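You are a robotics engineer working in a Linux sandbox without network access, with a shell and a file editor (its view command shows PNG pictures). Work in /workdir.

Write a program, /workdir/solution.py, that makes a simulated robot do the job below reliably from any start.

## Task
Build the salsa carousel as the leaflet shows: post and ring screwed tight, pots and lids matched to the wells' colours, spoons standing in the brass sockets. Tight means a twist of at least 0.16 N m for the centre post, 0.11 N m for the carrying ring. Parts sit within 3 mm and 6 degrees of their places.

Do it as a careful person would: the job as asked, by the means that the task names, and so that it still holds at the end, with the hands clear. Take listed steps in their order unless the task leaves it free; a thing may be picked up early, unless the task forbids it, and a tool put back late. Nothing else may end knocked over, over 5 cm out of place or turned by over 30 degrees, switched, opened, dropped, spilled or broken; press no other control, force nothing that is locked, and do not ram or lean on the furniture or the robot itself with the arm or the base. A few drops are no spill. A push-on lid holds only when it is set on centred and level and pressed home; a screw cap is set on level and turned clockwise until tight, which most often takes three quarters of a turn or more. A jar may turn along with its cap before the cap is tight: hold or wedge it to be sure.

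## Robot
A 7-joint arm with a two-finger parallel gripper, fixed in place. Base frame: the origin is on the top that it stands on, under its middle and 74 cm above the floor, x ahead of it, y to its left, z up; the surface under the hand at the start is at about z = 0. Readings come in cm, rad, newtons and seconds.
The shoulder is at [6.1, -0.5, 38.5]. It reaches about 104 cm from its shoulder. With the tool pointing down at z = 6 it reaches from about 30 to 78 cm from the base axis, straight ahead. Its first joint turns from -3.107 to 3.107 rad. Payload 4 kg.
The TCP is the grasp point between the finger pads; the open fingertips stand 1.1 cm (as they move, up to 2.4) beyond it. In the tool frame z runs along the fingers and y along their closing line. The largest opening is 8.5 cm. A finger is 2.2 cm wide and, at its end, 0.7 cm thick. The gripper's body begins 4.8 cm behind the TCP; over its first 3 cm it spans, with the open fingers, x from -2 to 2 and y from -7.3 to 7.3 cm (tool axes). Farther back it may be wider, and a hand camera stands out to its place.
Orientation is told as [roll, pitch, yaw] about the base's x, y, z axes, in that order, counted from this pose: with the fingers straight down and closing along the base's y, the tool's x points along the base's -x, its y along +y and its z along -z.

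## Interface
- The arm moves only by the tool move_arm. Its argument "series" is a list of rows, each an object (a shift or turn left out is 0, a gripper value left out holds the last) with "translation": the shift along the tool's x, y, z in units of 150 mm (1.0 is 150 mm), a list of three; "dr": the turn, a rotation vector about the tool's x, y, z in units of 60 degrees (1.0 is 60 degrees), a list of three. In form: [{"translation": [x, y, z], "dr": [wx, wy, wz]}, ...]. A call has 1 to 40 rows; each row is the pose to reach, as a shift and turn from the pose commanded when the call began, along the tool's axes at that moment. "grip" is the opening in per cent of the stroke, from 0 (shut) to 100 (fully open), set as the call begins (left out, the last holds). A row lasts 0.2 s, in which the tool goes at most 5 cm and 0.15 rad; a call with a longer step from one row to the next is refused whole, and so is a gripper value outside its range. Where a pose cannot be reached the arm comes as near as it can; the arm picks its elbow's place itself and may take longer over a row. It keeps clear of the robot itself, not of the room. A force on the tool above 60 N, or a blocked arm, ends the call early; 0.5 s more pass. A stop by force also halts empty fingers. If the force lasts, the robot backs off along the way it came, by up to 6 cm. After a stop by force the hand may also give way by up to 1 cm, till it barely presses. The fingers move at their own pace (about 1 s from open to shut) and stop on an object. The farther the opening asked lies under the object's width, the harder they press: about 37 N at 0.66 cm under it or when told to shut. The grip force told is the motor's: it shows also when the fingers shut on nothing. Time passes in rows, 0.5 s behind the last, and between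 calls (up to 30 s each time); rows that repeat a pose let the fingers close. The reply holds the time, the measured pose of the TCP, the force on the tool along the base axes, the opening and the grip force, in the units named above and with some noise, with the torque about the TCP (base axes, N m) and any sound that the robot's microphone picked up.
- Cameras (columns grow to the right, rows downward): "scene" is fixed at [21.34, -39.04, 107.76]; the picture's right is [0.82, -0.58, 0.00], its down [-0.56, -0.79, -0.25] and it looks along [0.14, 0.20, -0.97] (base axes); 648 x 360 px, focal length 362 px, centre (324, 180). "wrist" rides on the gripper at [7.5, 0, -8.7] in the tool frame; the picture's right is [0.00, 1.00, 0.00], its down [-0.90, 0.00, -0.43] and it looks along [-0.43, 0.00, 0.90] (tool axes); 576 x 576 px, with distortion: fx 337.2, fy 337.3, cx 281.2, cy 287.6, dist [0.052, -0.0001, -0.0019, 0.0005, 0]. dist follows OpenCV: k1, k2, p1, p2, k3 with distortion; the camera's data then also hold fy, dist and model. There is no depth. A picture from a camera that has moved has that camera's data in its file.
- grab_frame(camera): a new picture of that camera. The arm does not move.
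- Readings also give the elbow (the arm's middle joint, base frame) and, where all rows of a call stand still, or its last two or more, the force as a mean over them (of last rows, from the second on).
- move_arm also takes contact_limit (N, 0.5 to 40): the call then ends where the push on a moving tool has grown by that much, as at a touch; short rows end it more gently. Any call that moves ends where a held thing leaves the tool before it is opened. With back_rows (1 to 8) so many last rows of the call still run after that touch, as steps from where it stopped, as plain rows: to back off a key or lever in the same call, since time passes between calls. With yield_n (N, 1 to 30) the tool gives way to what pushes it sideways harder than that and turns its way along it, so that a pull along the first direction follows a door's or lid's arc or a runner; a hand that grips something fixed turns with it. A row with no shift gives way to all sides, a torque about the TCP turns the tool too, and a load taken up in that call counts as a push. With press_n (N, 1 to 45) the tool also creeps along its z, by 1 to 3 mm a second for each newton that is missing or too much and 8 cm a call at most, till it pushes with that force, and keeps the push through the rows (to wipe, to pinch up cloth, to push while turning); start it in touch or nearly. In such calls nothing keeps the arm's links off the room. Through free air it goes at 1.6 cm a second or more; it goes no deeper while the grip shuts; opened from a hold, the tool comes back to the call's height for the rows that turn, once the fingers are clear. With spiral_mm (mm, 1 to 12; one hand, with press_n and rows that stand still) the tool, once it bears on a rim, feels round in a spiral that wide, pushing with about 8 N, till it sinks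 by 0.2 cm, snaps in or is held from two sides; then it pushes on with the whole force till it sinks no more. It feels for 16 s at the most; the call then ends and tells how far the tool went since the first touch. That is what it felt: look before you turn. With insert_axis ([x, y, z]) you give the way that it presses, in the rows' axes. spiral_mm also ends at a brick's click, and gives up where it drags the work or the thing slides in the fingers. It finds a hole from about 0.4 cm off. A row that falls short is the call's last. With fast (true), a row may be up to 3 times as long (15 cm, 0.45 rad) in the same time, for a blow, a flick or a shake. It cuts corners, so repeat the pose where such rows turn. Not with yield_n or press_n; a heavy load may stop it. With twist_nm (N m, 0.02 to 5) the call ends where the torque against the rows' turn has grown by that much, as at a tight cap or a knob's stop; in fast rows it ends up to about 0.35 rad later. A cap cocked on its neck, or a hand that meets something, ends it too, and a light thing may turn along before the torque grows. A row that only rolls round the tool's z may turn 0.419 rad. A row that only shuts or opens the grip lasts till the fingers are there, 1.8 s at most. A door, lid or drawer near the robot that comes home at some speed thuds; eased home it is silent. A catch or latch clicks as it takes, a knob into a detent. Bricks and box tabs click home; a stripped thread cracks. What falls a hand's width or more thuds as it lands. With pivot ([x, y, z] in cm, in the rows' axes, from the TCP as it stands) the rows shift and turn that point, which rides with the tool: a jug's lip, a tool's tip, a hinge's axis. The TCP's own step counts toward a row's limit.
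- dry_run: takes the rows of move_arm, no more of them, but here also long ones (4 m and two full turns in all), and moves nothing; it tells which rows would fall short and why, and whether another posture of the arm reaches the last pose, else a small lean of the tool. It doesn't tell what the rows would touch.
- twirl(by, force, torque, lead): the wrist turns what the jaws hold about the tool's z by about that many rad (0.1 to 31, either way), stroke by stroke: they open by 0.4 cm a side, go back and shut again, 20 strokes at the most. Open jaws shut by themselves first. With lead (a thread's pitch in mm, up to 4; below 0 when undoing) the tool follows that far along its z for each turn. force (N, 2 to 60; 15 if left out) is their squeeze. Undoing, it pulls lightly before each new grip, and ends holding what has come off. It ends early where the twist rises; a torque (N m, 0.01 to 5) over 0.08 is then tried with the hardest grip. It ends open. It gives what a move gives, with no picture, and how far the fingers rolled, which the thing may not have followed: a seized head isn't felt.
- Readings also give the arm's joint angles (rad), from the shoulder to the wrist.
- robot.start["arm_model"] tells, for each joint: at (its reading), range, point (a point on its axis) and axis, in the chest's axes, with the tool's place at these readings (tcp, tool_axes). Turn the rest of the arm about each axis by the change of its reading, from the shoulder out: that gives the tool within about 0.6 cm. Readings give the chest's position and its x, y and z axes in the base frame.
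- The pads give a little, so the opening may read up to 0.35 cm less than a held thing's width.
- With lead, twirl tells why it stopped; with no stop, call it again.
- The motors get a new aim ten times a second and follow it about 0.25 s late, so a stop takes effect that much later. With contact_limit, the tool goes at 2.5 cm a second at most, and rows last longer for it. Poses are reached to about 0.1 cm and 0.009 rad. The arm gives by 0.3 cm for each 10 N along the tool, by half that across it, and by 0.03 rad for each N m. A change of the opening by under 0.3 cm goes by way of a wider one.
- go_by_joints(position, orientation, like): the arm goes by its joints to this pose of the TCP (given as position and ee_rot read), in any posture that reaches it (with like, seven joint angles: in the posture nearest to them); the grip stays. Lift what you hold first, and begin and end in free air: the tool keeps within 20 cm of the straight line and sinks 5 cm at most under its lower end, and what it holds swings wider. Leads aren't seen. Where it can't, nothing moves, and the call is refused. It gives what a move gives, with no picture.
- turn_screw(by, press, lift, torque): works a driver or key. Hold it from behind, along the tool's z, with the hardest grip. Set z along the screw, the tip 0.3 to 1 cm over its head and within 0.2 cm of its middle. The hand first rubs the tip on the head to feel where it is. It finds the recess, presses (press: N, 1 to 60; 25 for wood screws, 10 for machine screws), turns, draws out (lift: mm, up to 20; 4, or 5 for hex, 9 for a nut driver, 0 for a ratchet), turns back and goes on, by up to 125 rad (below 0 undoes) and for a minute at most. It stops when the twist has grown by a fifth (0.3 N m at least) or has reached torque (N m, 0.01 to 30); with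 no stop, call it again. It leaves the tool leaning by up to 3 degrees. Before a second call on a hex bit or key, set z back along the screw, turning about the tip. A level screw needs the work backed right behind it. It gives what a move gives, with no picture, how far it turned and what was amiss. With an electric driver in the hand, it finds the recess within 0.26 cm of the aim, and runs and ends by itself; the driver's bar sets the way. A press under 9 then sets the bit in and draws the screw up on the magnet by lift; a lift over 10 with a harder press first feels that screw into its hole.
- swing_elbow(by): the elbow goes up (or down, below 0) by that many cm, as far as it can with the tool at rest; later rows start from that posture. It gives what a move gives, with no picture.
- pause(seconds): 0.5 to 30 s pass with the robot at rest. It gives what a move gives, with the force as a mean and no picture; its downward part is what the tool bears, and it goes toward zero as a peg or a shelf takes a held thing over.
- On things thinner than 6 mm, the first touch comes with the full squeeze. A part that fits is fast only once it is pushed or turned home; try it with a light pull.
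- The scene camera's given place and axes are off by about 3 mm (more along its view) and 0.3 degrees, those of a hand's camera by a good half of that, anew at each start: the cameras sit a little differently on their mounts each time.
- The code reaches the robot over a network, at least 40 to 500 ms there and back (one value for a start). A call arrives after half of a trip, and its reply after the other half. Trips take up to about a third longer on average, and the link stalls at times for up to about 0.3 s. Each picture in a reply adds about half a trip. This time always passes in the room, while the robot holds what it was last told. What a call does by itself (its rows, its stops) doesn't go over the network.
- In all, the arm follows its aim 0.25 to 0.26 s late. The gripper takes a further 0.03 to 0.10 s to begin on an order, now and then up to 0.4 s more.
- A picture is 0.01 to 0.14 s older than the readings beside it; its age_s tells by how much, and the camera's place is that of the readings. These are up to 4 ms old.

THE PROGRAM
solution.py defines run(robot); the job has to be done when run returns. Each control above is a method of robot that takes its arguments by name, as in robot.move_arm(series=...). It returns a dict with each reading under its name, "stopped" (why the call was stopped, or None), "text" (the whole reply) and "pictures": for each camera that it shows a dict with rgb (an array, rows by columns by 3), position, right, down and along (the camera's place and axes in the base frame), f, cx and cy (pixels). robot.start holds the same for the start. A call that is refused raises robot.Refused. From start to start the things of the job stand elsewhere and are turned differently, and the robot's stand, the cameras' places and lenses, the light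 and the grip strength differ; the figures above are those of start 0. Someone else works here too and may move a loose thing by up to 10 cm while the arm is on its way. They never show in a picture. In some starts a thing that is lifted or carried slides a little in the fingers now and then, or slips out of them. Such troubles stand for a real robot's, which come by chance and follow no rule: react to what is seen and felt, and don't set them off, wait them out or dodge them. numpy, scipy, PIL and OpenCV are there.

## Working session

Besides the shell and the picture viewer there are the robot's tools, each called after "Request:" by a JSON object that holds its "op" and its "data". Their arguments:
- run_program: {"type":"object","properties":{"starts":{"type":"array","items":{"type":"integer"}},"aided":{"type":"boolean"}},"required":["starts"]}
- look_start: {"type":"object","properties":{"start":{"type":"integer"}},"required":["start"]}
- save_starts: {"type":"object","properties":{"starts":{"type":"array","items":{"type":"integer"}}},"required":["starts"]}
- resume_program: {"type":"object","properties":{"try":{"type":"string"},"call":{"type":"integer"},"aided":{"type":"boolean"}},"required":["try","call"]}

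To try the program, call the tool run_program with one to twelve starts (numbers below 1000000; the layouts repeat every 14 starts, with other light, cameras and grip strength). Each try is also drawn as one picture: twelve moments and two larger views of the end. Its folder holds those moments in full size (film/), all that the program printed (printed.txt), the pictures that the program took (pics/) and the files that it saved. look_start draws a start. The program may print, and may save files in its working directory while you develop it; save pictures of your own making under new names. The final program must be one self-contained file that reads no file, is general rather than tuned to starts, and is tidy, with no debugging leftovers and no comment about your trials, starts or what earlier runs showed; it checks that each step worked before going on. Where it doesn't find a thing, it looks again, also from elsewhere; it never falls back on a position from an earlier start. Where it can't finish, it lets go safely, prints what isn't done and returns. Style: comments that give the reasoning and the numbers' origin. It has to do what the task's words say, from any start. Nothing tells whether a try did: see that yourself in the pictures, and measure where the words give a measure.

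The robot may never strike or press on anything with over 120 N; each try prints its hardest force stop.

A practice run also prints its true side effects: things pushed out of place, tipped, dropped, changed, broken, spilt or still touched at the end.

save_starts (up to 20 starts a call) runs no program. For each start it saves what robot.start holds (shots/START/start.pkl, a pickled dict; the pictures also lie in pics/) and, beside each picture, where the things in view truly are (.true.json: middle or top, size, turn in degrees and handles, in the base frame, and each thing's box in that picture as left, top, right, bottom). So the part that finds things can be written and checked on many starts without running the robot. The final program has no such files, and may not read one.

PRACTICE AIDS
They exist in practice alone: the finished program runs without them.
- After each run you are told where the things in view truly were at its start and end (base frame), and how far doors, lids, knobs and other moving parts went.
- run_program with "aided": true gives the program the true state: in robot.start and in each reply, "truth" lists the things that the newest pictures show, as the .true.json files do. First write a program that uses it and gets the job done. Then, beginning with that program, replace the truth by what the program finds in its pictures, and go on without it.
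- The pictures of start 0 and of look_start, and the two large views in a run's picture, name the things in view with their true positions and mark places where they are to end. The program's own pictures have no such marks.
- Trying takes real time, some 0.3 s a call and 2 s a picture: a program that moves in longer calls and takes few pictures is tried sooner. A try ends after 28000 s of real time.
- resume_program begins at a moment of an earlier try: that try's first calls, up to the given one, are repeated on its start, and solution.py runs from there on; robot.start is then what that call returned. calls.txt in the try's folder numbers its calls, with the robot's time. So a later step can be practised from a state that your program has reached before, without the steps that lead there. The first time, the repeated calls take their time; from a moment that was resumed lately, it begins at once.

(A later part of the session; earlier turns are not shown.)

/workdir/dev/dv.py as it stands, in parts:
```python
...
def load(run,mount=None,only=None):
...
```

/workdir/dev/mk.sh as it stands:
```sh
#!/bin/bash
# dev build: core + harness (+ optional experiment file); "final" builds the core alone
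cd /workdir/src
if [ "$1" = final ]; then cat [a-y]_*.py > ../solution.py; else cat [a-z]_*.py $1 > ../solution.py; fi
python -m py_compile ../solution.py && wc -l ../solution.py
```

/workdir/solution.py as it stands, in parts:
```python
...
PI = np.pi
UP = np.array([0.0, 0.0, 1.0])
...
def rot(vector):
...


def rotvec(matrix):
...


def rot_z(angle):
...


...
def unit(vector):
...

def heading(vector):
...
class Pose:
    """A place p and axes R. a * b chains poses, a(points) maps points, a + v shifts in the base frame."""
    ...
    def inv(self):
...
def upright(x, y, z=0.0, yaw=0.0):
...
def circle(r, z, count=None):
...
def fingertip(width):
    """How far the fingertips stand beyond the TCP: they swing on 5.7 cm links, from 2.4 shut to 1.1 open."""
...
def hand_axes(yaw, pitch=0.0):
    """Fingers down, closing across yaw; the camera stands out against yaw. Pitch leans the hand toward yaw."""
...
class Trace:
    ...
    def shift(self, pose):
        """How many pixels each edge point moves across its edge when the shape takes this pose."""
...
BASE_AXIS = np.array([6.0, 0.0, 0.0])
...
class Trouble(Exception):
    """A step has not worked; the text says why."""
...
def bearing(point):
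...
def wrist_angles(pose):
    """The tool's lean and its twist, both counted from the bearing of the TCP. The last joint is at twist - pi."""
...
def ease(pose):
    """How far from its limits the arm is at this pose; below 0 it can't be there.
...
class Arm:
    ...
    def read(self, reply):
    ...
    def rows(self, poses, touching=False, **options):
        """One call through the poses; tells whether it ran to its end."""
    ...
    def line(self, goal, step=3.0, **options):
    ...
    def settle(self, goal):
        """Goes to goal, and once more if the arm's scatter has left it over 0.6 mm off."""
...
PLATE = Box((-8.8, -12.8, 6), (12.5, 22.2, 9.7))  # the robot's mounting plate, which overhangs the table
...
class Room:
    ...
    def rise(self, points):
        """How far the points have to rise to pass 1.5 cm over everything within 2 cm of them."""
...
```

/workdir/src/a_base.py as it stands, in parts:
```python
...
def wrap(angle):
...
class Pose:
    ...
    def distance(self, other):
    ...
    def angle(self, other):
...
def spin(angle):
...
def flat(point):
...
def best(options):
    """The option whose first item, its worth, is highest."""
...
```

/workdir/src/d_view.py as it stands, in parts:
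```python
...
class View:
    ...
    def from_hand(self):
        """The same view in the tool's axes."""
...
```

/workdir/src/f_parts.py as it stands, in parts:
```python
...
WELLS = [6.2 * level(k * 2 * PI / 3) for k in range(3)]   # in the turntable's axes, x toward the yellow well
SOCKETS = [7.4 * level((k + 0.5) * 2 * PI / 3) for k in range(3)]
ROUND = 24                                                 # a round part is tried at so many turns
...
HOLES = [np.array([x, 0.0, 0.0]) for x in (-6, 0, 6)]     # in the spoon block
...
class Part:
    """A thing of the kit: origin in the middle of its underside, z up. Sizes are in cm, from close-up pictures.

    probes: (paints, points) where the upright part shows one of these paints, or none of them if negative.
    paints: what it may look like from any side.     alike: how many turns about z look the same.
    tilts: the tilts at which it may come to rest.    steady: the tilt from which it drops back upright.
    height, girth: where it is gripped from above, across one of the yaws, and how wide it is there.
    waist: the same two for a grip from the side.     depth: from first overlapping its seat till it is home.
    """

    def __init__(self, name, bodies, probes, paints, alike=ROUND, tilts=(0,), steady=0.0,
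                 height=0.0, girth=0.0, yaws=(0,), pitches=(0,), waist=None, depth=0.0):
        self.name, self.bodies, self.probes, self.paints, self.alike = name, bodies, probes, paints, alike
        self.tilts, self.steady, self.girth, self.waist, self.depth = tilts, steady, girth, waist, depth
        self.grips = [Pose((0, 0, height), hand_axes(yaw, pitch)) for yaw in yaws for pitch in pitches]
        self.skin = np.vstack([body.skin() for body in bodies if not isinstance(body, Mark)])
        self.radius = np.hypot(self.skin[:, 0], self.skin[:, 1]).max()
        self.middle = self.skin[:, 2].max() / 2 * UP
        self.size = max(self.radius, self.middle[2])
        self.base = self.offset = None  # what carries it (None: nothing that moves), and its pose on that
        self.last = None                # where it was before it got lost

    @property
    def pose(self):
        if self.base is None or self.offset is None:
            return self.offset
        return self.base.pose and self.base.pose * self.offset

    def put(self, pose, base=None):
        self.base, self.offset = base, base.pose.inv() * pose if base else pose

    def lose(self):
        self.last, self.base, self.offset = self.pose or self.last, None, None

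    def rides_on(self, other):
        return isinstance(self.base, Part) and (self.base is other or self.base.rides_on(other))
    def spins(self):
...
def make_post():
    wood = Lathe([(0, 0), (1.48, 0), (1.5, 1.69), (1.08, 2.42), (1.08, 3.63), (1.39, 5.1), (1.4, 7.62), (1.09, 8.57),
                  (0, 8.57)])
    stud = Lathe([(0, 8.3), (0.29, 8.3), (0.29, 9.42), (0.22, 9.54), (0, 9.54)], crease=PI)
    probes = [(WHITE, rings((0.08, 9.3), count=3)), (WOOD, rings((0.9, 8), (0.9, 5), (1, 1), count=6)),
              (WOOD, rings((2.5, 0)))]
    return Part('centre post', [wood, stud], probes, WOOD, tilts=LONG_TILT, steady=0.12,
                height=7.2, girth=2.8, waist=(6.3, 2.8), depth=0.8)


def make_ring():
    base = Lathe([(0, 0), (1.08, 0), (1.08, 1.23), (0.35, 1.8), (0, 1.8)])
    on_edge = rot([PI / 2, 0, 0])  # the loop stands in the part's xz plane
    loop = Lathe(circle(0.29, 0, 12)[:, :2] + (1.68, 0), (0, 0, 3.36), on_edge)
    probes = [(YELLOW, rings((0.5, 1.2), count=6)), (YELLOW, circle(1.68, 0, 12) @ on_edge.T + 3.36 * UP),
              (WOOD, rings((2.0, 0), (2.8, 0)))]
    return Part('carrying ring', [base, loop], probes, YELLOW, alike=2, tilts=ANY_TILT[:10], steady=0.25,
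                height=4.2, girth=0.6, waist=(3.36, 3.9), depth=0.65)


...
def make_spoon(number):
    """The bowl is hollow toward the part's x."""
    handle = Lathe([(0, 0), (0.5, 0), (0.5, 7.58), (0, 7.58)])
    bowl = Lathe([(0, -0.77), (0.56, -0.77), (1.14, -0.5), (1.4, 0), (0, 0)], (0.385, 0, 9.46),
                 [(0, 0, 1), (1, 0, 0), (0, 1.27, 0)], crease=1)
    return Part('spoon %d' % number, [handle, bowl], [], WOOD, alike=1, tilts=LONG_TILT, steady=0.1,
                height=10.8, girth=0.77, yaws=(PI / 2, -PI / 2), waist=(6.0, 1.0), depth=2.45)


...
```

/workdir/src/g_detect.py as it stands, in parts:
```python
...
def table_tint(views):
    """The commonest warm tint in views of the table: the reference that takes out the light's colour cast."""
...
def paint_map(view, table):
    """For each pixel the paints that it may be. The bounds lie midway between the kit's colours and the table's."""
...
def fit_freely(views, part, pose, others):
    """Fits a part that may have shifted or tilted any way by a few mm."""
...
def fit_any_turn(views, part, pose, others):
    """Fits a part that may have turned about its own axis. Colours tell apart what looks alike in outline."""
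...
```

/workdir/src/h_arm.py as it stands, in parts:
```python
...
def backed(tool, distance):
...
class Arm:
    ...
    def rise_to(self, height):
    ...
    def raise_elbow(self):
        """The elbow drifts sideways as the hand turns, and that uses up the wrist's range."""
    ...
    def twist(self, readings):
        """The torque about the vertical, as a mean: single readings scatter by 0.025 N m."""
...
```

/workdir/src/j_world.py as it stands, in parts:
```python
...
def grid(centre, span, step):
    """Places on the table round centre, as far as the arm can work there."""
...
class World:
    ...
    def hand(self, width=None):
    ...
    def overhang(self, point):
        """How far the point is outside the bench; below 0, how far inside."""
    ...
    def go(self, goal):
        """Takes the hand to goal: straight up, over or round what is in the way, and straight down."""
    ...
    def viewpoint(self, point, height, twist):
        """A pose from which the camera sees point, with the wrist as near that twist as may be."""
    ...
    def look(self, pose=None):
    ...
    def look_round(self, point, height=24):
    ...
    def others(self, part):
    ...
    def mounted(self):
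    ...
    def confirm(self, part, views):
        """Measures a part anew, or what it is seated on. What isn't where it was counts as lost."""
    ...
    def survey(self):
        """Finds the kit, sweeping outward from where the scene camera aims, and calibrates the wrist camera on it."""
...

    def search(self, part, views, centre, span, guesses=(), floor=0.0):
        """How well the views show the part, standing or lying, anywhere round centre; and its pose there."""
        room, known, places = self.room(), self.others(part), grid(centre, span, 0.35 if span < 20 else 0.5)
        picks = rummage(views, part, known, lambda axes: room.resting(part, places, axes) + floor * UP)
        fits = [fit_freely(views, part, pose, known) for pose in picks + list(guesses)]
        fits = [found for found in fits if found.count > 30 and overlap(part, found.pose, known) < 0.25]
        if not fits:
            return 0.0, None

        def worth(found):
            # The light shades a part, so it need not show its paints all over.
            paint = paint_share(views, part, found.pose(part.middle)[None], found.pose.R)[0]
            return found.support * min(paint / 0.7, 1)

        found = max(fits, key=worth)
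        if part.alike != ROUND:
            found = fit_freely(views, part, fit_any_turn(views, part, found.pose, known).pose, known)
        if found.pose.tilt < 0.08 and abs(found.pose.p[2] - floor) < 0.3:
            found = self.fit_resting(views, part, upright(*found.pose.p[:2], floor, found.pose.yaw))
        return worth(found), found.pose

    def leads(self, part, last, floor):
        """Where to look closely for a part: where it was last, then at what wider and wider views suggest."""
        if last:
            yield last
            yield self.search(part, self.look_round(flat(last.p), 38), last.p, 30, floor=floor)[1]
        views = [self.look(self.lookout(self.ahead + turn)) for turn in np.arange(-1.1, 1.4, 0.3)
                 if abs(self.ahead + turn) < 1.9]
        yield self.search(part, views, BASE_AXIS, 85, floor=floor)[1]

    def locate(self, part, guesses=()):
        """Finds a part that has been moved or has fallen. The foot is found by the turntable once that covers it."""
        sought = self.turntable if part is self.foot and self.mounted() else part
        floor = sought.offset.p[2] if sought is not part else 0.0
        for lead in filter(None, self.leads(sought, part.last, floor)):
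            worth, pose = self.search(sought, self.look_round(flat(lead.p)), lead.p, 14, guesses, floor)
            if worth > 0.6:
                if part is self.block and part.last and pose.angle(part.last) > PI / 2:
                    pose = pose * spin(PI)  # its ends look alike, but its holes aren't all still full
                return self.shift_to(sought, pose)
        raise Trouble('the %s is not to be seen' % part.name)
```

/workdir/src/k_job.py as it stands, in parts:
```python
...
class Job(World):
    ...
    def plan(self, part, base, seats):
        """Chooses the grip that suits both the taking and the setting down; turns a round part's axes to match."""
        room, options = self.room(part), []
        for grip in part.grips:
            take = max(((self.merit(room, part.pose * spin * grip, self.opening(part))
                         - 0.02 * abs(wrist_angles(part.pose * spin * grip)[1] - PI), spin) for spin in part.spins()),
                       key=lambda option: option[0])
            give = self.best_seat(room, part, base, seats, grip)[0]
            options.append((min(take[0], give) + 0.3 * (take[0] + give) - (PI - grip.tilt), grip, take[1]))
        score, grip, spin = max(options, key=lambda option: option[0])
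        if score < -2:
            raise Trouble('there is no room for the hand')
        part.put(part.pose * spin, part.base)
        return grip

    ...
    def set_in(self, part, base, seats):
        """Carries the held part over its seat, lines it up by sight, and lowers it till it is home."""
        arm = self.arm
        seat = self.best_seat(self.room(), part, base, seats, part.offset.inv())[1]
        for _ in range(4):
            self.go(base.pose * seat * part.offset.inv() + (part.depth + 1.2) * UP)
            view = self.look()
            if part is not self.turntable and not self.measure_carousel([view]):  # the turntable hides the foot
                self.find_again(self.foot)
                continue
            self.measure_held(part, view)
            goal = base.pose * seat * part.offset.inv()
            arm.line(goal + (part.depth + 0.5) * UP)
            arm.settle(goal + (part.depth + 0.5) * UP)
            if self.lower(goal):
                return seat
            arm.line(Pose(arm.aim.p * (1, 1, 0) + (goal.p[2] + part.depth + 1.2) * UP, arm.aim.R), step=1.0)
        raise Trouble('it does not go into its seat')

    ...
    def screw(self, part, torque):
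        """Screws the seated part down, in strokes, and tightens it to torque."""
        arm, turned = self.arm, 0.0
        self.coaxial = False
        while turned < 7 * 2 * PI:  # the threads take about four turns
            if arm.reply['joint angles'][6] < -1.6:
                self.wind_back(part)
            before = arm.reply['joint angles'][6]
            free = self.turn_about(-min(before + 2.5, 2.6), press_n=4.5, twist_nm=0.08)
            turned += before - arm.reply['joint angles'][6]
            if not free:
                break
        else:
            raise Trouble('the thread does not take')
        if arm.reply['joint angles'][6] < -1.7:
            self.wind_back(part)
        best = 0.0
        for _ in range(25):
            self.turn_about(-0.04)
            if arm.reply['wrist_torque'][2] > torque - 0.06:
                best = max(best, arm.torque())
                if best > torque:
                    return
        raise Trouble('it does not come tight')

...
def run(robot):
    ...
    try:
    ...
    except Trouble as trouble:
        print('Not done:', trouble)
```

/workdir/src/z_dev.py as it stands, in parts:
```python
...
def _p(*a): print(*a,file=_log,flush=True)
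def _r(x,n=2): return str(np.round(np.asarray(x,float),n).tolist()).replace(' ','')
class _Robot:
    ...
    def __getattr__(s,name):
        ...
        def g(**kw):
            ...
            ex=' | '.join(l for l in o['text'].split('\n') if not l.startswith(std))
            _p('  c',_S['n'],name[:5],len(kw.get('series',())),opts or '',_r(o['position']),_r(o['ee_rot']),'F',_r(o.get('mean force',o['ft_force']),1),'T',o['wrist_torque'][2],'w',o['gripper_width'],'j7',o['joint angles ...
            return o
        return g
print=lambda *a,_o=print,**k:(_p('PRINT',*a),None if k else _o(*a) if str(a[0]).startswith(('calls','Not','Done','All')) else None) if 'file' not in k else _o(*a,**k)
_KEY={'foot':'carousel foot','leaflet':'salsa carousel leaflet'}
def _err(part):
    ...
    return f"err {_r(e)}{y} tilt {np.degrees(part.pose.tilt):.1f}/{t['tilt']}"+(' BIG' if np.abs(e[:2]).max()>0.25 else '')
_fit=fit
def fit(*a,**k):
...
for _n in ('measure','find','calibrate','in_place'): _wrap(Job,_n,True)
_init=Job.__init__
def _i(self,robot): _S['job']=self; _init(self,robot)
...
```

```bash
cd /workdir && python - <<'E'
def sub(f,a,b):
    s=open(f).read(); assert s.count(a)==1,(f,a,s.count(a)); open(f,'w').write(s.replace(a,b))
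f='src/f_parts.py'
sub(f,'''    waist: the same two for a grip from the side.     depth: from first overlapping its seat till it is home.
''','''    waist: the same two for a grip from the side.     depth: from first overlapping its seat till it rests there.
    travel, torque: how far its thread then draws it down, and the twist that the task calls tight.
''')
sub(f,"waist=None, depth=0.0):","waist=None, depth=0.0, travel=0.0, torque=0.0):")
sub(f,"        self.grips = [Pose","        self.travel, self.torque = travel, torque\n        self.grips = [Pose")
sub(f,"waist=(6.3, 2.8), depth=0.8)","waist=(6.3, 2.8), depth=0.8, travel=0.5, torque=0.16)")
sub(f,"waist=(3.36, 3.9), depth=0.65)","waist=(3.36, 3.9), depth=0.65, travel=0.4, torque=0.11)")
sub(f,"height=10.8, girth=0.77, yaws=(PI / 2, -PI / 2), waist=(6.0, 1.0), depth=2.45)","height=10.9, girth=0.8, yaws=(PI / 2, -PI / 2), pitches=(0, -0.25, 0.25), waist=(6.0, 1.0),\n                depth=2.45)")
f='src/j_world.py'
sub(f,"def leads(self, part, last, floor):","def leads(self, part, last, guesses, floor):")
sub(f,"last.p, 30, floor=floor)[1]","last.p, 30, guesses, floor)[1]")
sub(f,"BASE_AXIS, 85, floor=floor)[1]","BASE_AXIS, 85, guesses, floor)[1]")
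sub(f,"self.leads(sought, part.last, floor)","self.leads(sought, part.last, guesses, floor)")
sub(f,"centre, span, guesses=(), floor=0.0):","centre, span, guesses, floor):")
sub(f,"picks + list(guesses)","picks + guesses")
sub(f,"def locate(self, part, guesses=()):","def locate(self, part, guesses):")
E
cat > src/k_handling.py <<'E'


# ---------------------------------------------------------------- taking things and setting them down

PADS = Pose((0, 0, 1.2))  # the middle of the shut fingers' pads, in the tool's axes
LEAN = 0.85               # the most that the hand can lean before its camera meets the table


class Seat(collections.namedtuple('Seat', 'base offset')):
    @property
    def pose(self):
        return self.base.pose * self.offset

    def spun(self):
        return [Seat(self.base, self.offset * spin(k * 2 * PI / ROUND)) for k in range(ROUND)]


def way_out(part):
    """The shift that takes a part from under the robot's plate, so far that it can rise past it."""
    out = flat(part.pose.p - np.clip(part.pose.p, PLATE.middle - PLATE.half, PLATE.middle + PLATE.half))
    return unit(out) * max(part.radius + 2.0 - np.linalg.norm(out), 0)


class Handling(World):

    def merit(self, room, tool, width):
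        """How good a pose of the hand is: room round the fingers first, then ease for the arm. Below 0 it is bad."""
        gap, slack = room.gap(tool(self.hand(width))), ease(tool)
        return min(gap, 1.5) + 3 * min(gap, 0) + 0.1 * min(slack, 4) + 5 * min(slack, 0)

    def best_seat(self, room, part, seats, grip):
        def worth(seat):
            tool = seat.pose * grip
            # With the camera on the outer side, the seat stays in view below the part.
            outward = flat(tool.p - self.foot.pose.p) @ tool.R[:, 0] / 6 if seat.base.rides_on(self.foot) else 0
            # A screw is set on with the wrist wound back.
            return (self.merit(room, tool, part.girth + 1.0) + 0.4 * outward
                    - 0.03 * abs(wrist_angles(tool)[1] - (5.3 if part.torque else PI)))

        return best((worth(seat), seat) for seat in seats)

    def top_grip(self, part, seats):
        """The grip from above, in the part's axes, that best suits both the taking and one of the seats."""
        room, options = self.room(part), []
        for grip in part.grips:
            tools = [part.pose * turn * grip for turn in part.spins()]
            take, tool = best((self.merit(room, tool, part.girth + 1.8) - 0.02 * abs(wrist_angles(tool)[1] - PI), tool)
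                              for tool in tools)
            give = self.best_seat(room, part, seats, grip)[0] if seats else take
            if take > -2:
                options.append((min(take, give) + 0.3 * (take + give) - (PI - grip.tilt), part.pose.inv() * tool))
        if not options:
            raise Trouble('there is no room for the hand')
        return best(options)[1]

    def side_grip(self, part):
        """A grip across the waist of a fallen part. The more the hand leans toward its top, the less it has to later."""
        room, options = self.room(part), []
        waist, girth = part.pose(part.waist[0] * UP), part.waist[1]
        tips = self.hand(girth)[self.hand(girth)[:, 2] > fingertip(girth) - 0.1]
        ways = [heading(part.pose.R[:, 2])] if part.pose.tilt < 2.9 else np.arange(12) * PI / 6
        for way, lean, side in itertools.product(ways, (0.8, 0.7, 0.5, 0.25, 0), (1, -1)):
            lean = min(lean, max(part.pose.tilt - 0.7, 0))  # the part's top has to stay out of the palm
            tool = backed(Pose(waist, hand_axes(way + PI * (side < 0), side * lean)), fingertip(girth) - 1.2)
            tool += max(room.rise(tool(tips), 0.25) + 0.2, 0) * UP
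            merit = self.merit(room, tool, girth + 1.2)
            if tool(tips)[:, 2].min() < waist[2] - 0.1 and merit > -1:
                options.append((2 * min(merit, 0) + 0.3 * merit + 4 * lean + 0.1 * side, part.pose.inv() * tool))
        if not options:
            raise Trouble('there is no room for the hand')
        return best(options)[1]

    def stays(self, part):
        """Measures the part in a new picture; tells whether it is about as it was thought to be."""
        before = part.pose
        self.confirm(part, [self.look()])
        return part.pose.distance(before) < 0.8 and part.pose.angle(before) < 0.4

    def approach(self, part, grip, opening):
        """Brings the open fingers round the part; tells whether the grip still suits it."""
        arm = self.arm
        arm.grip(opening)
        self.go(backed(part.pose * grip, 7))
        if not self.stays(part):
            return False
        arm.line(backed(part.pose * grip, 3.5))
        if not arm.line(part.pose * grip, contact_limit=4):
            part.lose()
            raise Trouble('the fingers met something')
        # Things get moved while the arm is on its way, so the last word is a picture from between the fingers.
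        if not self.stays(part):
            arm.line(backed(arm.aim, 7))
            return False
        arm.settle(part.pose * grip)
        return True

    def take(self, part, seats=()):
        """Grips a standing part from above, so that it can go into one of the seats, and a fallen one from the side."""
        arm, fallen = self.arm, part.fallen
        girth = part.waist[1] if fallen else part.girth
        for _ in range(3):
            grip = self.side_grip(part) if fallen else self.top_grip(part, seats)
            if self.approach(part, grip, girth + (1.2 if fallen else 1.8)):
                break
        else:
            raise Trouble('it keeps changing its place')
        arm.grip(0)
        if not (0.3 if fallen else girth - 0.35) < arm.width < girth + 0.35:
            part.lose()
            raise Trouble('the fingers did not close on it as they should')
        # The pads centre and align the part across themselves; along them the hand's small miss stays in the grip.
        miss = arm.pose.inv() * part.pose * grip
        part.base, part.offset = arm, Pose(miss.p * (1, 0, 1), rot(rotvec(miss.R) * (0, 1, 0))) * grip.inv()
        arm.load, arm.load_width = part, arm.width

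    def lift(self, part):
        self.arm.shift((3.2 if part in self.spoons else 0.8) * UP, step=1.0)
        out = way_out(part)
        if out.any() and not self.arm.shift(out, contact_limit=8):
            raise Trouble('it does not come out from under the plate')

    def measure_held(self, part, view, doubt=False):
        """Finds how the part sits in the fingers; tells whether it has slid along the pads or swung between them."""
        views, before = [view.from_hand()], part.offset

        def worth(found):
            return found.support - 1 / np.sqrt(found.count + 1)  # few edges are easily matched by chance

        def slid(x, z, pitch):
            start = PADS * Pose((x, 0, z), rot([0, pitch, 0])) * PADS.inv() * before
            return fit(views, part.bodies, start, (0.5, 0.12, 0.6, 0, 0.12, 0), PADS)

        # One view tells depth poorly, so a wide search has to be clearly better than the grip as it was made.
        found = fit(views, part.bodies, before, (0.08, 0.08, 0.08, 0, 0.012, 0), PADS)
        if found.support < 0.75 and part is self.turntable:  # the hub's facets twist it as the fingers shut
            before = max(found, fit_any_turn(views, part, before, ()), key=worth).pose
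            found = fit(views, part.bodies, before, (0.08, 0.08, 0.08, 0, 0.012, 0), PADS)
        if found.support < 0.7 or doubt:
            wide = slid(0, 0, 0)
            if wide.support < 0.75:
                starts = itertools.product((0, -0.8, 0.8), (0, 1, 2, 3), (0, -0.22, 0.22, -0.44, 0.44))
                wide = max(itertools.starmap(slid, starts), key=worth)
            if worth(wide) > worth(found) + (0.03 if doubt else 0.1):
                found = wide
        part.offset = found.pose if found.support > 0.5 else before
        return part.offset.distance(before) > 0.35 or part.offset.angle(before) > 0.05

    def set_in(self, part, seats):
        """Carries the held part over the handiest of the seats, lines it up by sight, and lowers it in."""
        arm, doubt = self.arm, False
        seat = self.best_seat(self.room(), part, seats, part.offset.inv())[1]

        def tool(height):
            return seat.pose * part.offset.inv() + (part.travel + height) * UP

        for _ in range(5):
            view = self.look(tool(part.depth + 3))
            slid = self.measure_held(part, view, doubt)
            if slid and part.torque:
                raise Trouble('it has slid in the fingers')  # it has to turn about the hand's own axis
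            if part is not self.turntable:  # that one hides the foot
                self.confirm(seat.base, [view])
            if slid and (arm.aim.distance(tool(part.depth + 3)) > 0.8 or arm.aim.angle(tool(0)) > 0.1):
                seat = self.best_seat(self.room(), part, seats, part.offset.inv())[1]
                continue
            if arm.line(tool(part.depth + 0.5), contact_limit=5):
                arm.settle(tool(part.depth + 0.5))
                if self.lower(part, tool(0).p[2]):
                    return seat
            arm.shift((tool(part.depth + 3).p[2] - arm.aim.p[2]) * UP, step=1.0)
            if doubt:
                break
            doubt = True
        raise Trouble('it does not go into its seat')

    def lower(self, part, home):
        """Lowers till touch, and feels for the opening if that is on a rim; tells whether the hand got to home."""
        arm = self.arm
        for attempt in range(4):
            if arm.shift((home - 0.7 - arm.aim.p[2]) * UP, step=0.5, contact_limit=5, touching=True):
                return False
            high = arm.pose.p[2] - home
            if high < min(part.depth / 2, 0.45) or high > part.depth + 0.4 or attempt == 3:
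                break
            arm.rows([arm.aim] * 2, press_n=8, spiral_mm=3, insert_axis=(-UP @ arm.aim.R).tolist())
            arm.aim = arm.pose
        return -0.5 < high < part.depth / 2

    def back_off(self):
        self.arm.grip(self.arm.width + 1.0)
        self.arm.line(backed(self.arm.aim, 6))

    def let_go(self, part, pose, base=None):
        self.arm.load = None
        part.put(pose, base)
        self.back_off()

    def clear_spot(self, part):
        """A place on the table, in easy reach and off the carousel, where the hand can come in from any side."""
        room = self.room()
        places = np.array([place for place in grid(BASE_AXIS, 62, 1.0) if self.overhang(place) < -2])
        footprint = np.vstack([circle(r, 0, 36) for r in np.linspace(0.5, part.size, 8)])
        funnel = np.vstack([circle(r, max(r - part.size - 2, 0), 24) for r in np.arange(1, 22, 1.5)])
        cost = (100 * (room.rise(places[:, None] + footprint, 1.0) > 0) + room.rise(places[:, None] + funnel)
                + np.maximum(40 - np.linalg.norm(places - BASE_AXIS, axis=1), 0) * 0.5
                + np.linalg.norm(places - flat(self.arm.aim.p), axis=1) * 0.03)
        if self.foot.pose:
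            cost += 20 * (np.linalg.norm(places - self.foot.pose.p, axis=1) < self.turntable.radius + part.size + 2)
        return places[cost.argmin()]

    def spoon_holes(self):
        """The empty sockets and holes of the block."""
        seats = [Seat(self.turntable, upright(*socket[:2], 1.4)) for socket in SOCKETS]
        seats += [Seat(self.block, upright(*hole[:2], 0.6)) for hole in HOLES]
        taken = [spoon.pose for spoon in self.spoons if spoon.pose and spoon is not self.arm.load]
        return [seat for seat in seats if seat.base.pose and all(seat.pose.distance(pose) > 1.5 for pose in taken)]

    def put_down(self, part):
        """Sets the held part down: upright if the hand can lean that far, else on its side for another grip."""
        arm = self.arm
        self.measure_held(part, self.look())
        slant = np.arctan2(-part.offset.R[0, 2], -part.offset.R[2, 2])  # the part's tilt under an upright hand
        left = max(abs(slant) - LEAN, 0)
        if left > part.steady:
            left = max(left, PI / 2)
        elif part in self.spoons:  # it can't stand by itself
            seat = self.set_in(part, [seat for hole in self.spoon_holes() for seat in hole.spun()])
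            return self.let_go(part, seat.pose, seat.base)
        room, spot, options = self.room(), self.clear_spot(part), []
        for side in PI / 2, -PI / 2:  # the wrist leans most easily across the arm
            tool = Pose(R=hand_axes(bearing(spot) + side, np.sign(slant) * left - slant))
            tool += spot - flat(tool(part.offset(part.middle))) - tool(part.offset(part.skin))[:, 2].min() * UP
            options.append((self.merit(room, tool, arm.width + 1.0), tool))
        self.go(best(options)[1] + 3 * UP)
        arm.shift(-4.5 * UP, step=0.5, contact_limit=4, touching=True)
        self.let_go(part, part.pose)
        part.lose()  # it may have rolled or toppled
E
git mv 2>/dev/null; rm src/k_job.py
cat > src/m_job.py <<'E'


# ---------------------------------------------------------------- building the carousel

class Job(Handling):

    def __init__(self, robot):
        super().__init__(robot)
        # The leaflet's order, with each part's seat. It shows the spoons with their hollows outward.
        self.seat = {part: Seat(self.foot, upright(0, 0, z))
                     for part, z in ((self.bearing, 1.8), (self.turntable, 2.8), (self.post, 6.5), (self.ring, 15.0))}
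        self.seat.update((pot, Seat(self.turntable, upright(*well[:2], 0.8))) for pot, well in zip(self.pots, WELLS))
        self.seat.update((lid, Seat(pot, upright(0, 0, 4.6))) for lid, pot in zip(self.lids, self.pots))
        self.seat.update((spoon, Seat(self.turntable, upright(*socket[:2], 1.4, heading(socket))))
                         for spoon, socket in zip(self.spoons, SOCKETS))
        self.undone = list(self.seat)

    def seats(self, part):
        """The part's seat at the turns that it may take; the turntable at those that leave the rest in easy reach."""
        if part in self.spoons:
            return [self.seat[part]]
        seats = self.seat[part].spun()
        return sorted(seats, key=lambda seat: -self.ease_later(seat.pose))[:4] if part is self.turntable else seats

    def ease_later(self, table):
        worst = [max(ease(table * Pose(well + 5.5 * UP, hand_axes(heading(well) + PI + turn, -0.2)))
                     for turn in (-0.5, 0, 0.5)) for well in WELLS]
        for spoon, turn in itertools.product(self.spoons, (0, PI)):
            worst.append(max(min(ease(spoon.pose * spin(turn) * grip), ease(table * self.seat[spoon].offset * grip))
                             for grip in spoon.grips[::3]))
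        return min(worst)

    # Screwing

    def turn(self, part, angle, **options):
        """Turns the held part about its axis; below 0 is clockwise, which tightens."""
        arm, count = self.arm, int(abs(angle) / 0.13) + 1
        axis = Pose(arm.aim(part.offset.p))
        return arm.rows([axis * spin(angle * (k + 1) / count) * axis.inv() * arm.aim for k in range(count)],
                        touching=True, **options)

    def stroke(self, part):
        """Turns as far as the wrist goes, pressing lightly; tells how far, and whether the part still runs free."""
        before = self.arm.pose
        # Running free takes under 0.05 N m.
        free = self.turn(part, -np.clip(self.arm.joints[6] + 2.5, 0.3, 2.6), press_n=4.5, twist_nm=0.08)
        return self.arm.pose.angle(before), free

    def wind_back(self, part):
        """Opens, turns the hand back (by half a turn for the flat ring) and grips again on the spindle's axis."""
        arm = self.arm
        arm.grip(2 * part.radius + 1.3)
        arm.raise_elbow()
        turn = 2.5 - arm.joints[6] if part.alike == ROUND else PI
        start = Pose(flat(self.foot.pose.p) + arm.aim.p[2] * UP, hand_axes(arm.aim.yaw + PI))
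        arm.settle(start)
        for shares in np.linspace(0, 1, 17)[1:].reshape(2, -1):
            arm.rows([Pose(start.p, rot_z(share * turn) @ start.R) for share in shares])
        arm.settle(Pose(start.p, rot_z(turn) @ start.R))
        arm.grip(0)
        part.offset = Pose(part.offset.p * UP, part.offset.R)

    def tighten(self, part):
        """Turns on in small steps till the twist is 30 % over the task's; tells whether it came tight."""
        twists = []
        for _ in range(20):
            self.turn(part, -0.04)
            twists.append(self.arm.twist(4))
            if len(twists) > 1 and np.mean(twists[-2:]) > 1.3 * part.torque:
                return True
            if len(twists) > 4 and np.mean(twists[-2:]) < 0.04:
                return False
        return np.mean(twists[-5:]) > 1.1 * part.torque  # a weak grip slips before that

    def start_thread(self, part):
        turned, free = self.stroke(part)
        if not free:
            self.turn(part, min(turned + 0.3, 2.9))
            raise Trouble('it went on crooked')

    def screw(self, part):
        """Screws the held part down and tight. Both threads take about four turns."""
        free = True
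        for _ in range(30):
            if self.arm.joints[6] < -1.7:
                self.wind_back(part)
            if free:
                free = self.stroke(part)[1]
            elif self.tighten(part):
                return
            else:
                free = True
        raise Trouble('it does not come tight')

    # Checking

    def misfit(self, part, pose):
        """How far a pose is from the part's seat, as a share of the 3 mm and 6 degrees that the task allows."""
        off = self.seat[part].pose.inv() * pose
        gauge = np.minimum(part.middle, 3.5)  # a spoon may lean in its socket, so it is judged lower down
        turn = off.angle(Pose()) if part in self.spoons else off.tilt
        return max(np.linalg.norm(off(gauge) - gauge) / 0.3, turn / np.radians(6))

    def seated(self, part, views):
        found = fit_freely(views, part, part.pose, self.others(part))
        return found.support > 0.6 and self.misfit(part, found.pose) < 1

    def verify(self, part):
        """Checks a part that has just been let go; one view tells depth poorly, so in doubt from all round."""
        views = [self.look()]
        self.confirm(self.foot, views)
        if not self.seated(part, views):
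            views = self.look_round(part.pose(part.middle), max(24, part.pose.p[2] + 14))
            self.confirm(self.foot, views)
            if not self.seated(part, views):
                part.lose()
                raise Trouble('it is not in its seat')

    def inspect(self):
        """A last look from all round. The bearing can't be seen, but it sets the turntable's height."""
        views = self.look_round(self.foot.pose.p + 9 * UP, 27)
        self.confirm(self.foot, views)
        self.undone = [part for part in self.seat if part is not self.bearing and not self.seated(part, views)]
        for part in reversed(self.undone):
            part.lose()

    # The steps

    def find_lost(self):
        for part in self.kit:
            if part.offset is None:
                # A part that sits down in a seat rests on nothing that the search knows of.
                seats = self.spoon_holes() if part in self.spoons else [self.seat[part]] * (part in self.seat)
                guesses = [seat.pose * spin(turn) for seat in seats if seat.base.pose for turn in (0, PI / 2)]
                self.locate(part, guesses + [part.last] * bool(part.last))

    def set_aside(self, part):
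        self.take(part)
        self.lift(part)
        self.put_down(part)
        self.find_lost()

    def make_way(self):
        """Moves aside what stands where the turntable is drawn out to, or where it is to end."""
        for part in self.small:
            places = self.foot.pose.p, self.turntable.pose.p + way_out(self.turntable)
            apart = min(np.linalg.norm(flat(part.pose.p - place)) for place in places)
            if part.base is None and apart < self.turntable.radius + part.radius + 0.3:
                self.set_aside(part)

    def fit_part(self, part):
        for _ in range(4):
            if part.fallen:
                self.set_aside(part)
        if part.fallen:
            raise Trouble('it does not stay upright')
        if part is self.turntable:
            self.make_way()
        seat = self.seat[part]
        # It may have dropped into its seat, or have been left there. What is on its thread must not be lifted.
        there = self.misfit(part, part.pose) < (3 if part.torque else 1)
        if part.torque or not there:
            self.take(part, self.seats(part))
        if not there:
            self.lift(part)
            self.set_in(part, self.seats(part))
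            if part.torque:
                self.start_thread(part)
        try:
            if part.torque:
                self.screw(part)
        finally:
            if part.pose:
                turn = 0 if part in self.spoons else part.pose.yaw - seat.pose.yaw
                self.let_go(part, seat.pose * spin(turn), seat.base)
        self.verify(part)

    def recover(self):
        """Frees the hand, finds what has got lost, and makes sure of the carousel's place."""
        if self.arm.load:
            self.put_down(self.arm.load)
        else:
            self.back_off()
        self.find_lost()
        self.confirm(self.foot, [self.look(self.viewpoint(self.foot.pose.p, 24, self.arm.joints[6] + PI))])

    def persist(self, name, action):
        for attempt in range(8):
            try:
                if attempt:
                    self.recover()
                self.find_lost()
                return action()
            except Trouble as trouble:
                print('%s: %s' % (name, trouble))
        raise Trouble('giving up on the ' + name)

    def build(self):
        self.survey()
        for _ in range(3):
            while self.undone:
                self.persist(self.undone[0].name, lambda: self.fit_part(self.undone[0]))
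                del self.undone[0]
            self.persist('last check', self.inspect)
            if not self.undone:
                return

    def stand_clear(self):
        try:
            if self.arm.load:
                self.put_down(self.arm.load)
        except Trouble:
            self.arm.shift(-self.arm.aim.p[2] * UP, step=0.5, contact_limit=4, touching=True)
            self.arm.load = None
        self.back_off()
        self.arm.rise_to(30)


def run(robot):
    job = Job(robot)
    for action in job.build, job.stand_clear:
        try:
            action()
        except Trouble as trouble:
            print(trouble)
    print('Not done: ' + ', '.join(part.name for part in job.undone) if job.undone else 'The carousel is built.')
E
python - <<'E'
def sub(f,a,b):
    s=open(f).read(); assert s.count(a)==1,(f,a,s.count(a)); open(f,'w').write(s.replace(a,b))
sub('/workdir/src/f_parts.py','''    def put(self, pose, base=None):''','''    @property
    def fallen(self):
        """Whether it tilts too far to be gripped from above."""
        return bool(self.waist) and self.pose.tilt > 0.45

    def put(self, pose, base=None):''')
f='/workdir/src/z_dev.py'
s=open(f).read()
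a=s.index('_fit=fit'); b=s.index('_init=Job.__init__')
s=s[:a]+'''_fit=fit; _fits=[]
def fit(*a,**k):
    r=_fit(*a,**k); _fits.append(r); return r
def _fs():
    s=' '.join('%.2f/%d'%(r.support,r.count) for r in (_fits if len(_fits)<4 else [_fits[0],max(_fits,key=lambda r:r.support),_fits[-1]]))+(' (%d fits)'%len(_fits) if len(_fits)>3 else ''); _fits.clear(); return s
def _wrap(cls,name,after=False):
    f=getattr(cls,name)
    def g(self,*a,**k):
        part=a[0] if a and isinstance(a[0],Part) else None
        if not after:
            _p(name.upper(),part.name if part else ''); _S['tag']=name+'_'+(part.name.replace(' ','') if part else '')
        else: _fits.clear()
        try: r=f(self,*a,**k)
        except Trouble as e:
            if after: _p('  !!',name,repr(e),_fs())
            raise
        if after:
            if name=='confirm' and (part is self.foot or part.rides_on(self.foot) and part not in self.spoons) and self.mounted(): part=self.turntable
            x=''
            if name=='seated': x='misfit %.2f off %s'%(self.misfit(part,_fits[-1].pose),_r((part.pose.inv()*_fits[-1].pose)(part.middle)-part.middle))
            if name=='search': x='worth %.2f'%r[0]+(' at %s tilt %.0f'%(_r(r[1](part.middle)),np.degrees(r[1].tilt)) if r[1] else '')
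            _p(' ',name,part.name if part else '',r if isinstance(r,(bool,np.bool_)) else '',_fs(),x,_r(part.pose.p) if part and part.pose else '',_err(part) if part else '',
                     'hand '+_r(part.offset.p)+_r(part.offset.R[:,2],3) if part and part.base is self.arm else '', _r(self.arm.mount,4) if name=='calibrate' else '')
        return r
    setattr(cls,name,g)
for _n in ('survey','take','lift','set_in','screw','tighten','let_go','locate','verify','put_down','recover','inspect','stand_clear'): _wrap(Job,_n)
for _n in ('confirm','measure_held','find','calibrate','seated','search','locate'): _wrap(Job,_n,True)
'''+s[b:]
s=s.replace('''print=lambda *a,_o=print,**k:(_p('PRINT',*a),None if k else _o(*a) if str(a[0]).startswith(('calls','Not','Done','All')) else None) if 'file' not in k else _o(*a,**k)''','''print=lambda *a,_o=print,**k:(_p('PRINT',*a),_o(*a)) if 'file' not in k else _o(*a,**k)''')
s=s.replace("""'j7',o['joint angles'][6]""","""'j',_r(o['joint angles'][2:3]+o['joint angles'][4:],1)""")
open(f,'w').write(s)
E
dev/mk.sh && python -m pyflakes solution.py 2>/dev/null | head; awk 'length>120' src/[a-y]_*.py
```

```text
1840 ../solution.py
        """A grip across the waist of a fallen part. The more the hand leans toward its top, the less it has to later."""
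```

```bash
cd /workdir && sed -i 's/"""A grip across the waist of a fallen part. The more the hand leans toward its top, the less it has to later."""/"""A grip across a fallen part'"'"'s waist. The more the hand leans toward its top, the less it has to later."""/' src/k_handling.py && dev/mk.sh && wc -l src/* && cat > dev/t11.py <<'E'
from dv import *
import time
for r in sys.argv[1:]:
  V=load('015_start'+r,only=lambda n:'spoon' in n and 'set_in' not in n)
  T=None
  for n,v in V.items():
    v.paints=paint_map(v,table_tint([v]))
    part=make_spoon(1)
    ts=[t for t in v.truth if t['name']=='salsa spoon']
    t=min(ts,key=lambda t:np.linalg.norm(t['centre'][:2]-v.tool.p[:2]))
    P=upright(*(t['centre']-np.array([0,0,5.4])),np.radians(t['yaw'])-PI/2)
    out=[]
    for k in range(8):
        q=P*spin(k*PI/4); f=fit([v],part.bodies,q,(0.4,0.4,0,0,0,PI/8),q,())
        out.append('%.2f@%d'%(f.support,np.degrees(wrap(f.pose.yaw-P.yaw))))
    print(r,n,'dz %.0f'%(v.tool.p[2]-P.p[2]-10.8),'n %d'%f.count,' '.join(out))
E
cd dev && OMP_NUM_THREADS=1 python t11.py 3 4
```

```text
1840 ../solution.py
  107 src/a_base.py
  133 src/b_shape.py
   43 src/c_hand.py
   64 src/d_view.py
  152 src/e_fit.py
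  171 src/f_parts.py
  158 src/g_detect.py
  228 src/h_arm.py
  250 src/j_world.py
  237 src/k_handling.py
  226 src/m_job.py
   71 src/z_dev.py
 1840 total
3 421_take_spoon1 dz 7 n 63 0.74@-1 0.48@31 0.44@86 0.54@158 0.71@-179 0.56@-131 0.47@-75 0.52@-27
3 425_take_spoon1 dz 7 n 77 0.91@0 0.59@41 0.50@84 0.66@161 0.61@178 0.67@-166 0.42@-85 0.49@-35
3 428_take_spoon1 dz -0 n 105 0.87@2 0.56@20 0.68@91 0.61@161 0.76@-179 0.62@-145 0.60@-102 0.56@-30
3 444_let_go_spoon1 dz 6 n 77 0.86@2 0.59@39 0.57@93 0.56@152 0.59@-179 0.46@-143 0.53@-106 0.44@-29
3 448_take_spoon2 dz 7 n 68 0.84@0 0.49@33 0.49@87 0.51@131 0.68@-176 0.61@-160 0.56@-106 0.49@-40
3 451_take_spoon2 dz 7 n 68 0.84@0 0.48@44 0.45@99 0.58@166 0.70@-179 0.54@-163 0.53@-100 0.60@-46
3 454_take_spoon2 dz 0 n 74 0.75@0 0.61@32 0.62@110 0.58@135 0.67@176 0.62@-140 0.69@-81 0.66@-79
3 472_let_go_spoon2 dz 5 n 73 0.82@0 0.43@37 0.47@108 0.55@132 0.75@-175 0.61@-137 0.52@-78 0.54@-49
3 476_take_spoon3 dz 7 n 76 0.85@2 0.47@49 0.47@90 0.56@148 0.64@-179 0.48@-147 0.50@-114 0.55@-32
3 480_take_spoon3 dz 7 n 68 0.88@0 0.63@15 0.46@110 0.53@147 0.74@179 0.59@-166 0.47@-103 0.51@-37
3 483_take_spoon3 dz 0 n 89 0.85@0 0.57@50 0.59@74 0.55@117 0.59@177 0.59@-122 0.66@-97 0.59@-35
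3 504_let_go_spoon3 dz 7 n 78 0.65@-4 0.49@33 0.52@98 0.54@143 0.55@159 0.55@-154 0.59@-94 0.48@-40
4 414_take_spoon1 dz 7 n 68 0.77@0 0.55@36 0.44@94 0.41@148 0.58@-176 0.49@-132 0.51@-90 0.49@-45
4 418_take_spoon1 dz 7 n 78 0.83@2 0.52@25 0.51@96 0.55@164 0.64@179 0.48@-144 0.34@-82 0.53@-32
4 421_take_spoon1 dz 0 n 89 0.84@1 0.59@53 0.64@91 0.58@136 0.65@-177 0.56@-143 0.54@-91 0.52@-51
4 436_let_go_spoon1 dz 6 n 84 0.78@1 0.54@42 0.50@75 0.50@132 0.63@179 0.45@-133 0.49@-111 0.43@-32
4 440_take_spoon2 dz 7 n 68 0.81@0 0.46@42 0.44@89 0.55@149 0.62@-178 0.55@-164 0.47@-96 0.46@-42
4 443_take_spoon2 dz 7 n 68 0.86@0 0.46@76 0.43@79 0.56@168 0.64@-177 0.51@-162 0.51@-92 0.52@-45
4 446_take_spoon2 dz -0 n 77 0.76@0 0.57@32 0.59@96 0.57@147 0.57@177 0.62@-114 0.63@-91 0.66@-64
4 461_let_go_spoon2 dz 6 n 76 0.81@-2 0.55@34 0.47@79 0.56@144 0.68@178 0.56@-158 0.56@-90 0.54@-51
4 465_take_spoon3 dz 7 n 77 0.77@0 0.48@47 0.47@89 0.52@160 0.58@178 0.51@-162 0.43@-89 0.49@-33
4 469_take_spoon3 dz 7 n 69 0.81@0 0.41@36 0.41@113 0.44@111 0.51@-177 0.52@-162 0.44@-85 0.43@-35
4 472_take_spoon3 dz -0 n 86 0.77@0 0.55@34 0.47@81 0.50@138 0.55@169 0.56@-123 0.57@-102 0.59@-26
4 487_let_go_spoon3 dz 6 n 73 0.79@-1 0.40@33 0.43@95 0.48@146 0.62@-178 0.48@-119 0.42@-84 0.49@-36
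```

```bash
cd /workdir && python - <<'E'
def sub(f,a,b):
    s=open(f).read(); assert s.count(a)==1,(f,a,s.count(a)); open(f,'w').write(s.replace(a,b))
sub('src/m_job.py','''        found = fit_freely(views, part, part.pose, self.others(part))
''','''        others = self.others(part)
        pose = fit_any_turn(views, part, part.pose, others).pose if part in self.spoons else part.pose
        found = fit_freely(views, part, pose, others)
''')
E
dev/mk.sh
```

```text
1842 ../solution.py
```

Request:
{"op": "run_program", "data": {"starts": [2,6], "aided": true}}

```text
start 2: the program ran to its end; ended at 2553 s after 1011 calls; force stops 0; side effects: none; picture: runs/017_start2/film.png
truly, at the start (base frame, cm): carousel foot middle [31.6, 23.9, 3.9], turned -6.0 degrees; bearing ring middle [19.7, 40.9, 0.5], turned 88.0 degrees; turntable middle [4.3, 30.2, 1.9], turned -8.0 degrees; salsa pot middle [49.9, 9.3, 2.6], turned 93.0 degrees; pot lid middle [68.7, 28.6, 1.7], turned 118.0 degrees; salsa spoon middle [47.7, 37.8, 6.0], turned 8.0 degrees; salsa pot middle [61.5, 10.4, 2.6], turned 69.0 degrees; pot lid middle [45.9, 28.0, 1.7], turned 93.0 degrees; salsa spoon middle [53.6, 38.6, 6.0], turned 8.0 degrees; salsa pot middle [35.1, 7.3, 2.6], turned 117.0 degrees; pot lid middle [46.3, 19.3, 1.7], turned 81.0 degrees; salsa spoon middle [59.6, 39.5, 6.0], turned 8.0 degrees; centre post middle [28.6, 39.4, 4.8], turned 117.0 degrees; carrying ring middle [40.9, 39.9, 2.7], turned 1.0 degrees; salsa carousel leaflet middle [34.6, 55.5, 13.3], turned 1.0 degrees; taco shell middle [-17.0, 39.5, 3.1], turned 0.0 degrees
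truly, at the end (base frame, cm): turntable middle [31.6, 24.0, 4.7], turned -45.0 degrees; salsa pot middle [25.6, 25.7, 6.2], turned -118.0 degrees; pot lid middle [25.5, 25.5, 9.9], turned 13.0 degrees; salsa spoon middle [29.7, 31.2, 9.6], turned -164.0 degrees; salsa pot middle [33.2, 17.9, 6.2], turned -7.0 degrees; pot lid middle [33.2, 17.9, 9.9], turned 2.0 degrees; salsa spoon middle [26.4, 18.8, 9.6], turned -45.0 degrees; salsa pot middle [36.1, 28.3, 6.2], turned 147.0 degrees; pot lid middle [36.0, 28.4, 9.9], turned 96.0 degrees; salsa spoon middle [38.7, 22.1, 9.6], turned 74.0 degrees; centre post middle [31.6, 24.0, 11.3], turned -144.0 degrees; carrying ring middle [31.6, 24.0, 17.7], turned -22.0 degrees; salsa carousel leaflet middle [34.6, 55.5, 13.3], turned 1.0 degrees; spoon block middle [53.6, 38.6, 1.5], turned 8.0 degrees
yellow pot: the yellow pot is not to be seen
yellow pot: the yellow pot is not to be seen
yellow pot: the yellow pot is not to be seen
yellow pot: the yellow pot is not to be seen
yellow pot: the yellow pot is not to be seen
yellow pot: the yellow pot is not to be seen
yellow pot: the yellow pot is not to be seen
yellow pot: the yellow pot is not to be seen
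giving up on the yellow pot
Not done: yellow pot, red pot, green pot
calls 1011 pics 287 real 6681 cpu 2565

start 6: the program ran to its end; ended at 989 s after 549 calls; force stops 0; side effects: none; picture: runs/017_start6/film.png
truly, at the start (base frame, cm): carousel foot middle [30.5, 23.5, 3.9], turned 3.0 degrees; bearing ring middle [19.6, 37.5, 0.5], turned 112.0 degrees; turntable middle [3.0, 28.2, 1.9], turned 0.0 degrees; salsa pot middle [55.2, 14.0, 2.6], turned 65.0 degrees; pot lid middle [68.4, 31.5, 1.7], turned 88.0 degrees; salsa spoon middle [48.3, 38.0, 6.0], turned 10.0 degrees; salsa pot middle [65.5, 20.5, 2.6], turned 74.0 degrees; pot lid middle [45.8, 22.1, 1.7], turned 93.0 degrees; salsa spoon middle [54.2, 39.0, 6.0], turned 10.0 degrees; salsa pot middle [33.5, 9.4, 2.6], turned 105.0 degrees; pot lid middle [55.4, 27.5, 1.7], turned 90.0 degrees; salsa spoon middle [60.2, 40.1, 6.0], turned 10.0 degrees; centre post middle [18.2, 26.9, 4.8], turned 85.0 degrees; carrying ring middle [39.3, 36.2, 2.7], turned -27.0 degrees
truly, at the end (base frame, cm): turntable middle [30.6, 23.5, 4.7], turned -45.0 degrees; salsa pot middle [24.7, 25.1, 6.2], turned -146.0 degrees; pot lid middle [24.7, 25.1, 9.9], turned -18.0 degrees; salsa spoon middle [28.8, 30.7, 9.6], turned -165.0 degrees; salsa pot middle [32.1, 17.5, 6.2], turned -17.0 degrees; pot lid middle [32.2, 17.6, 9.9], turned 30.0 degrees; salsa spoon middle [25.4, 18.4, 9.6], turned -45.0 degrees; salsa pot middle [34.9, 27.9, 6.2], turned 59.0 degrees; pot lid middle [35.0, 27.9, 9.9], turned 104.0 degrees; salsa spoon middle [37.6, 21.5, 9.6], turned 74.0 degrees; centre post middle [30.6, 23.6, 11.3], turned -180.0 degrees; carrying ring middle [30.6, 23.6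, 17.7], turned -24.0 degrees; salsa carousel leaflet middle [39.7, 55.3, 13.3], turned -1.0 degrees; spoon block middle [54.3, 39.1, 1.5], turned 10.0 degrees
green lid: the green lid is not where it was
red pot: there is no room for the hand
red pot: there is no room for the hand
red pot: there is no room for the hand
red pot: there is no room for the hand
red pot: there is no room for the hand
red pot: there is no room for the hand
red pot: there is no room for the hand
red pot: there is no room for the hand
giving up on the red pot
Not done: red pot
calls 549 pics 96 real 1766 cpu 100
```

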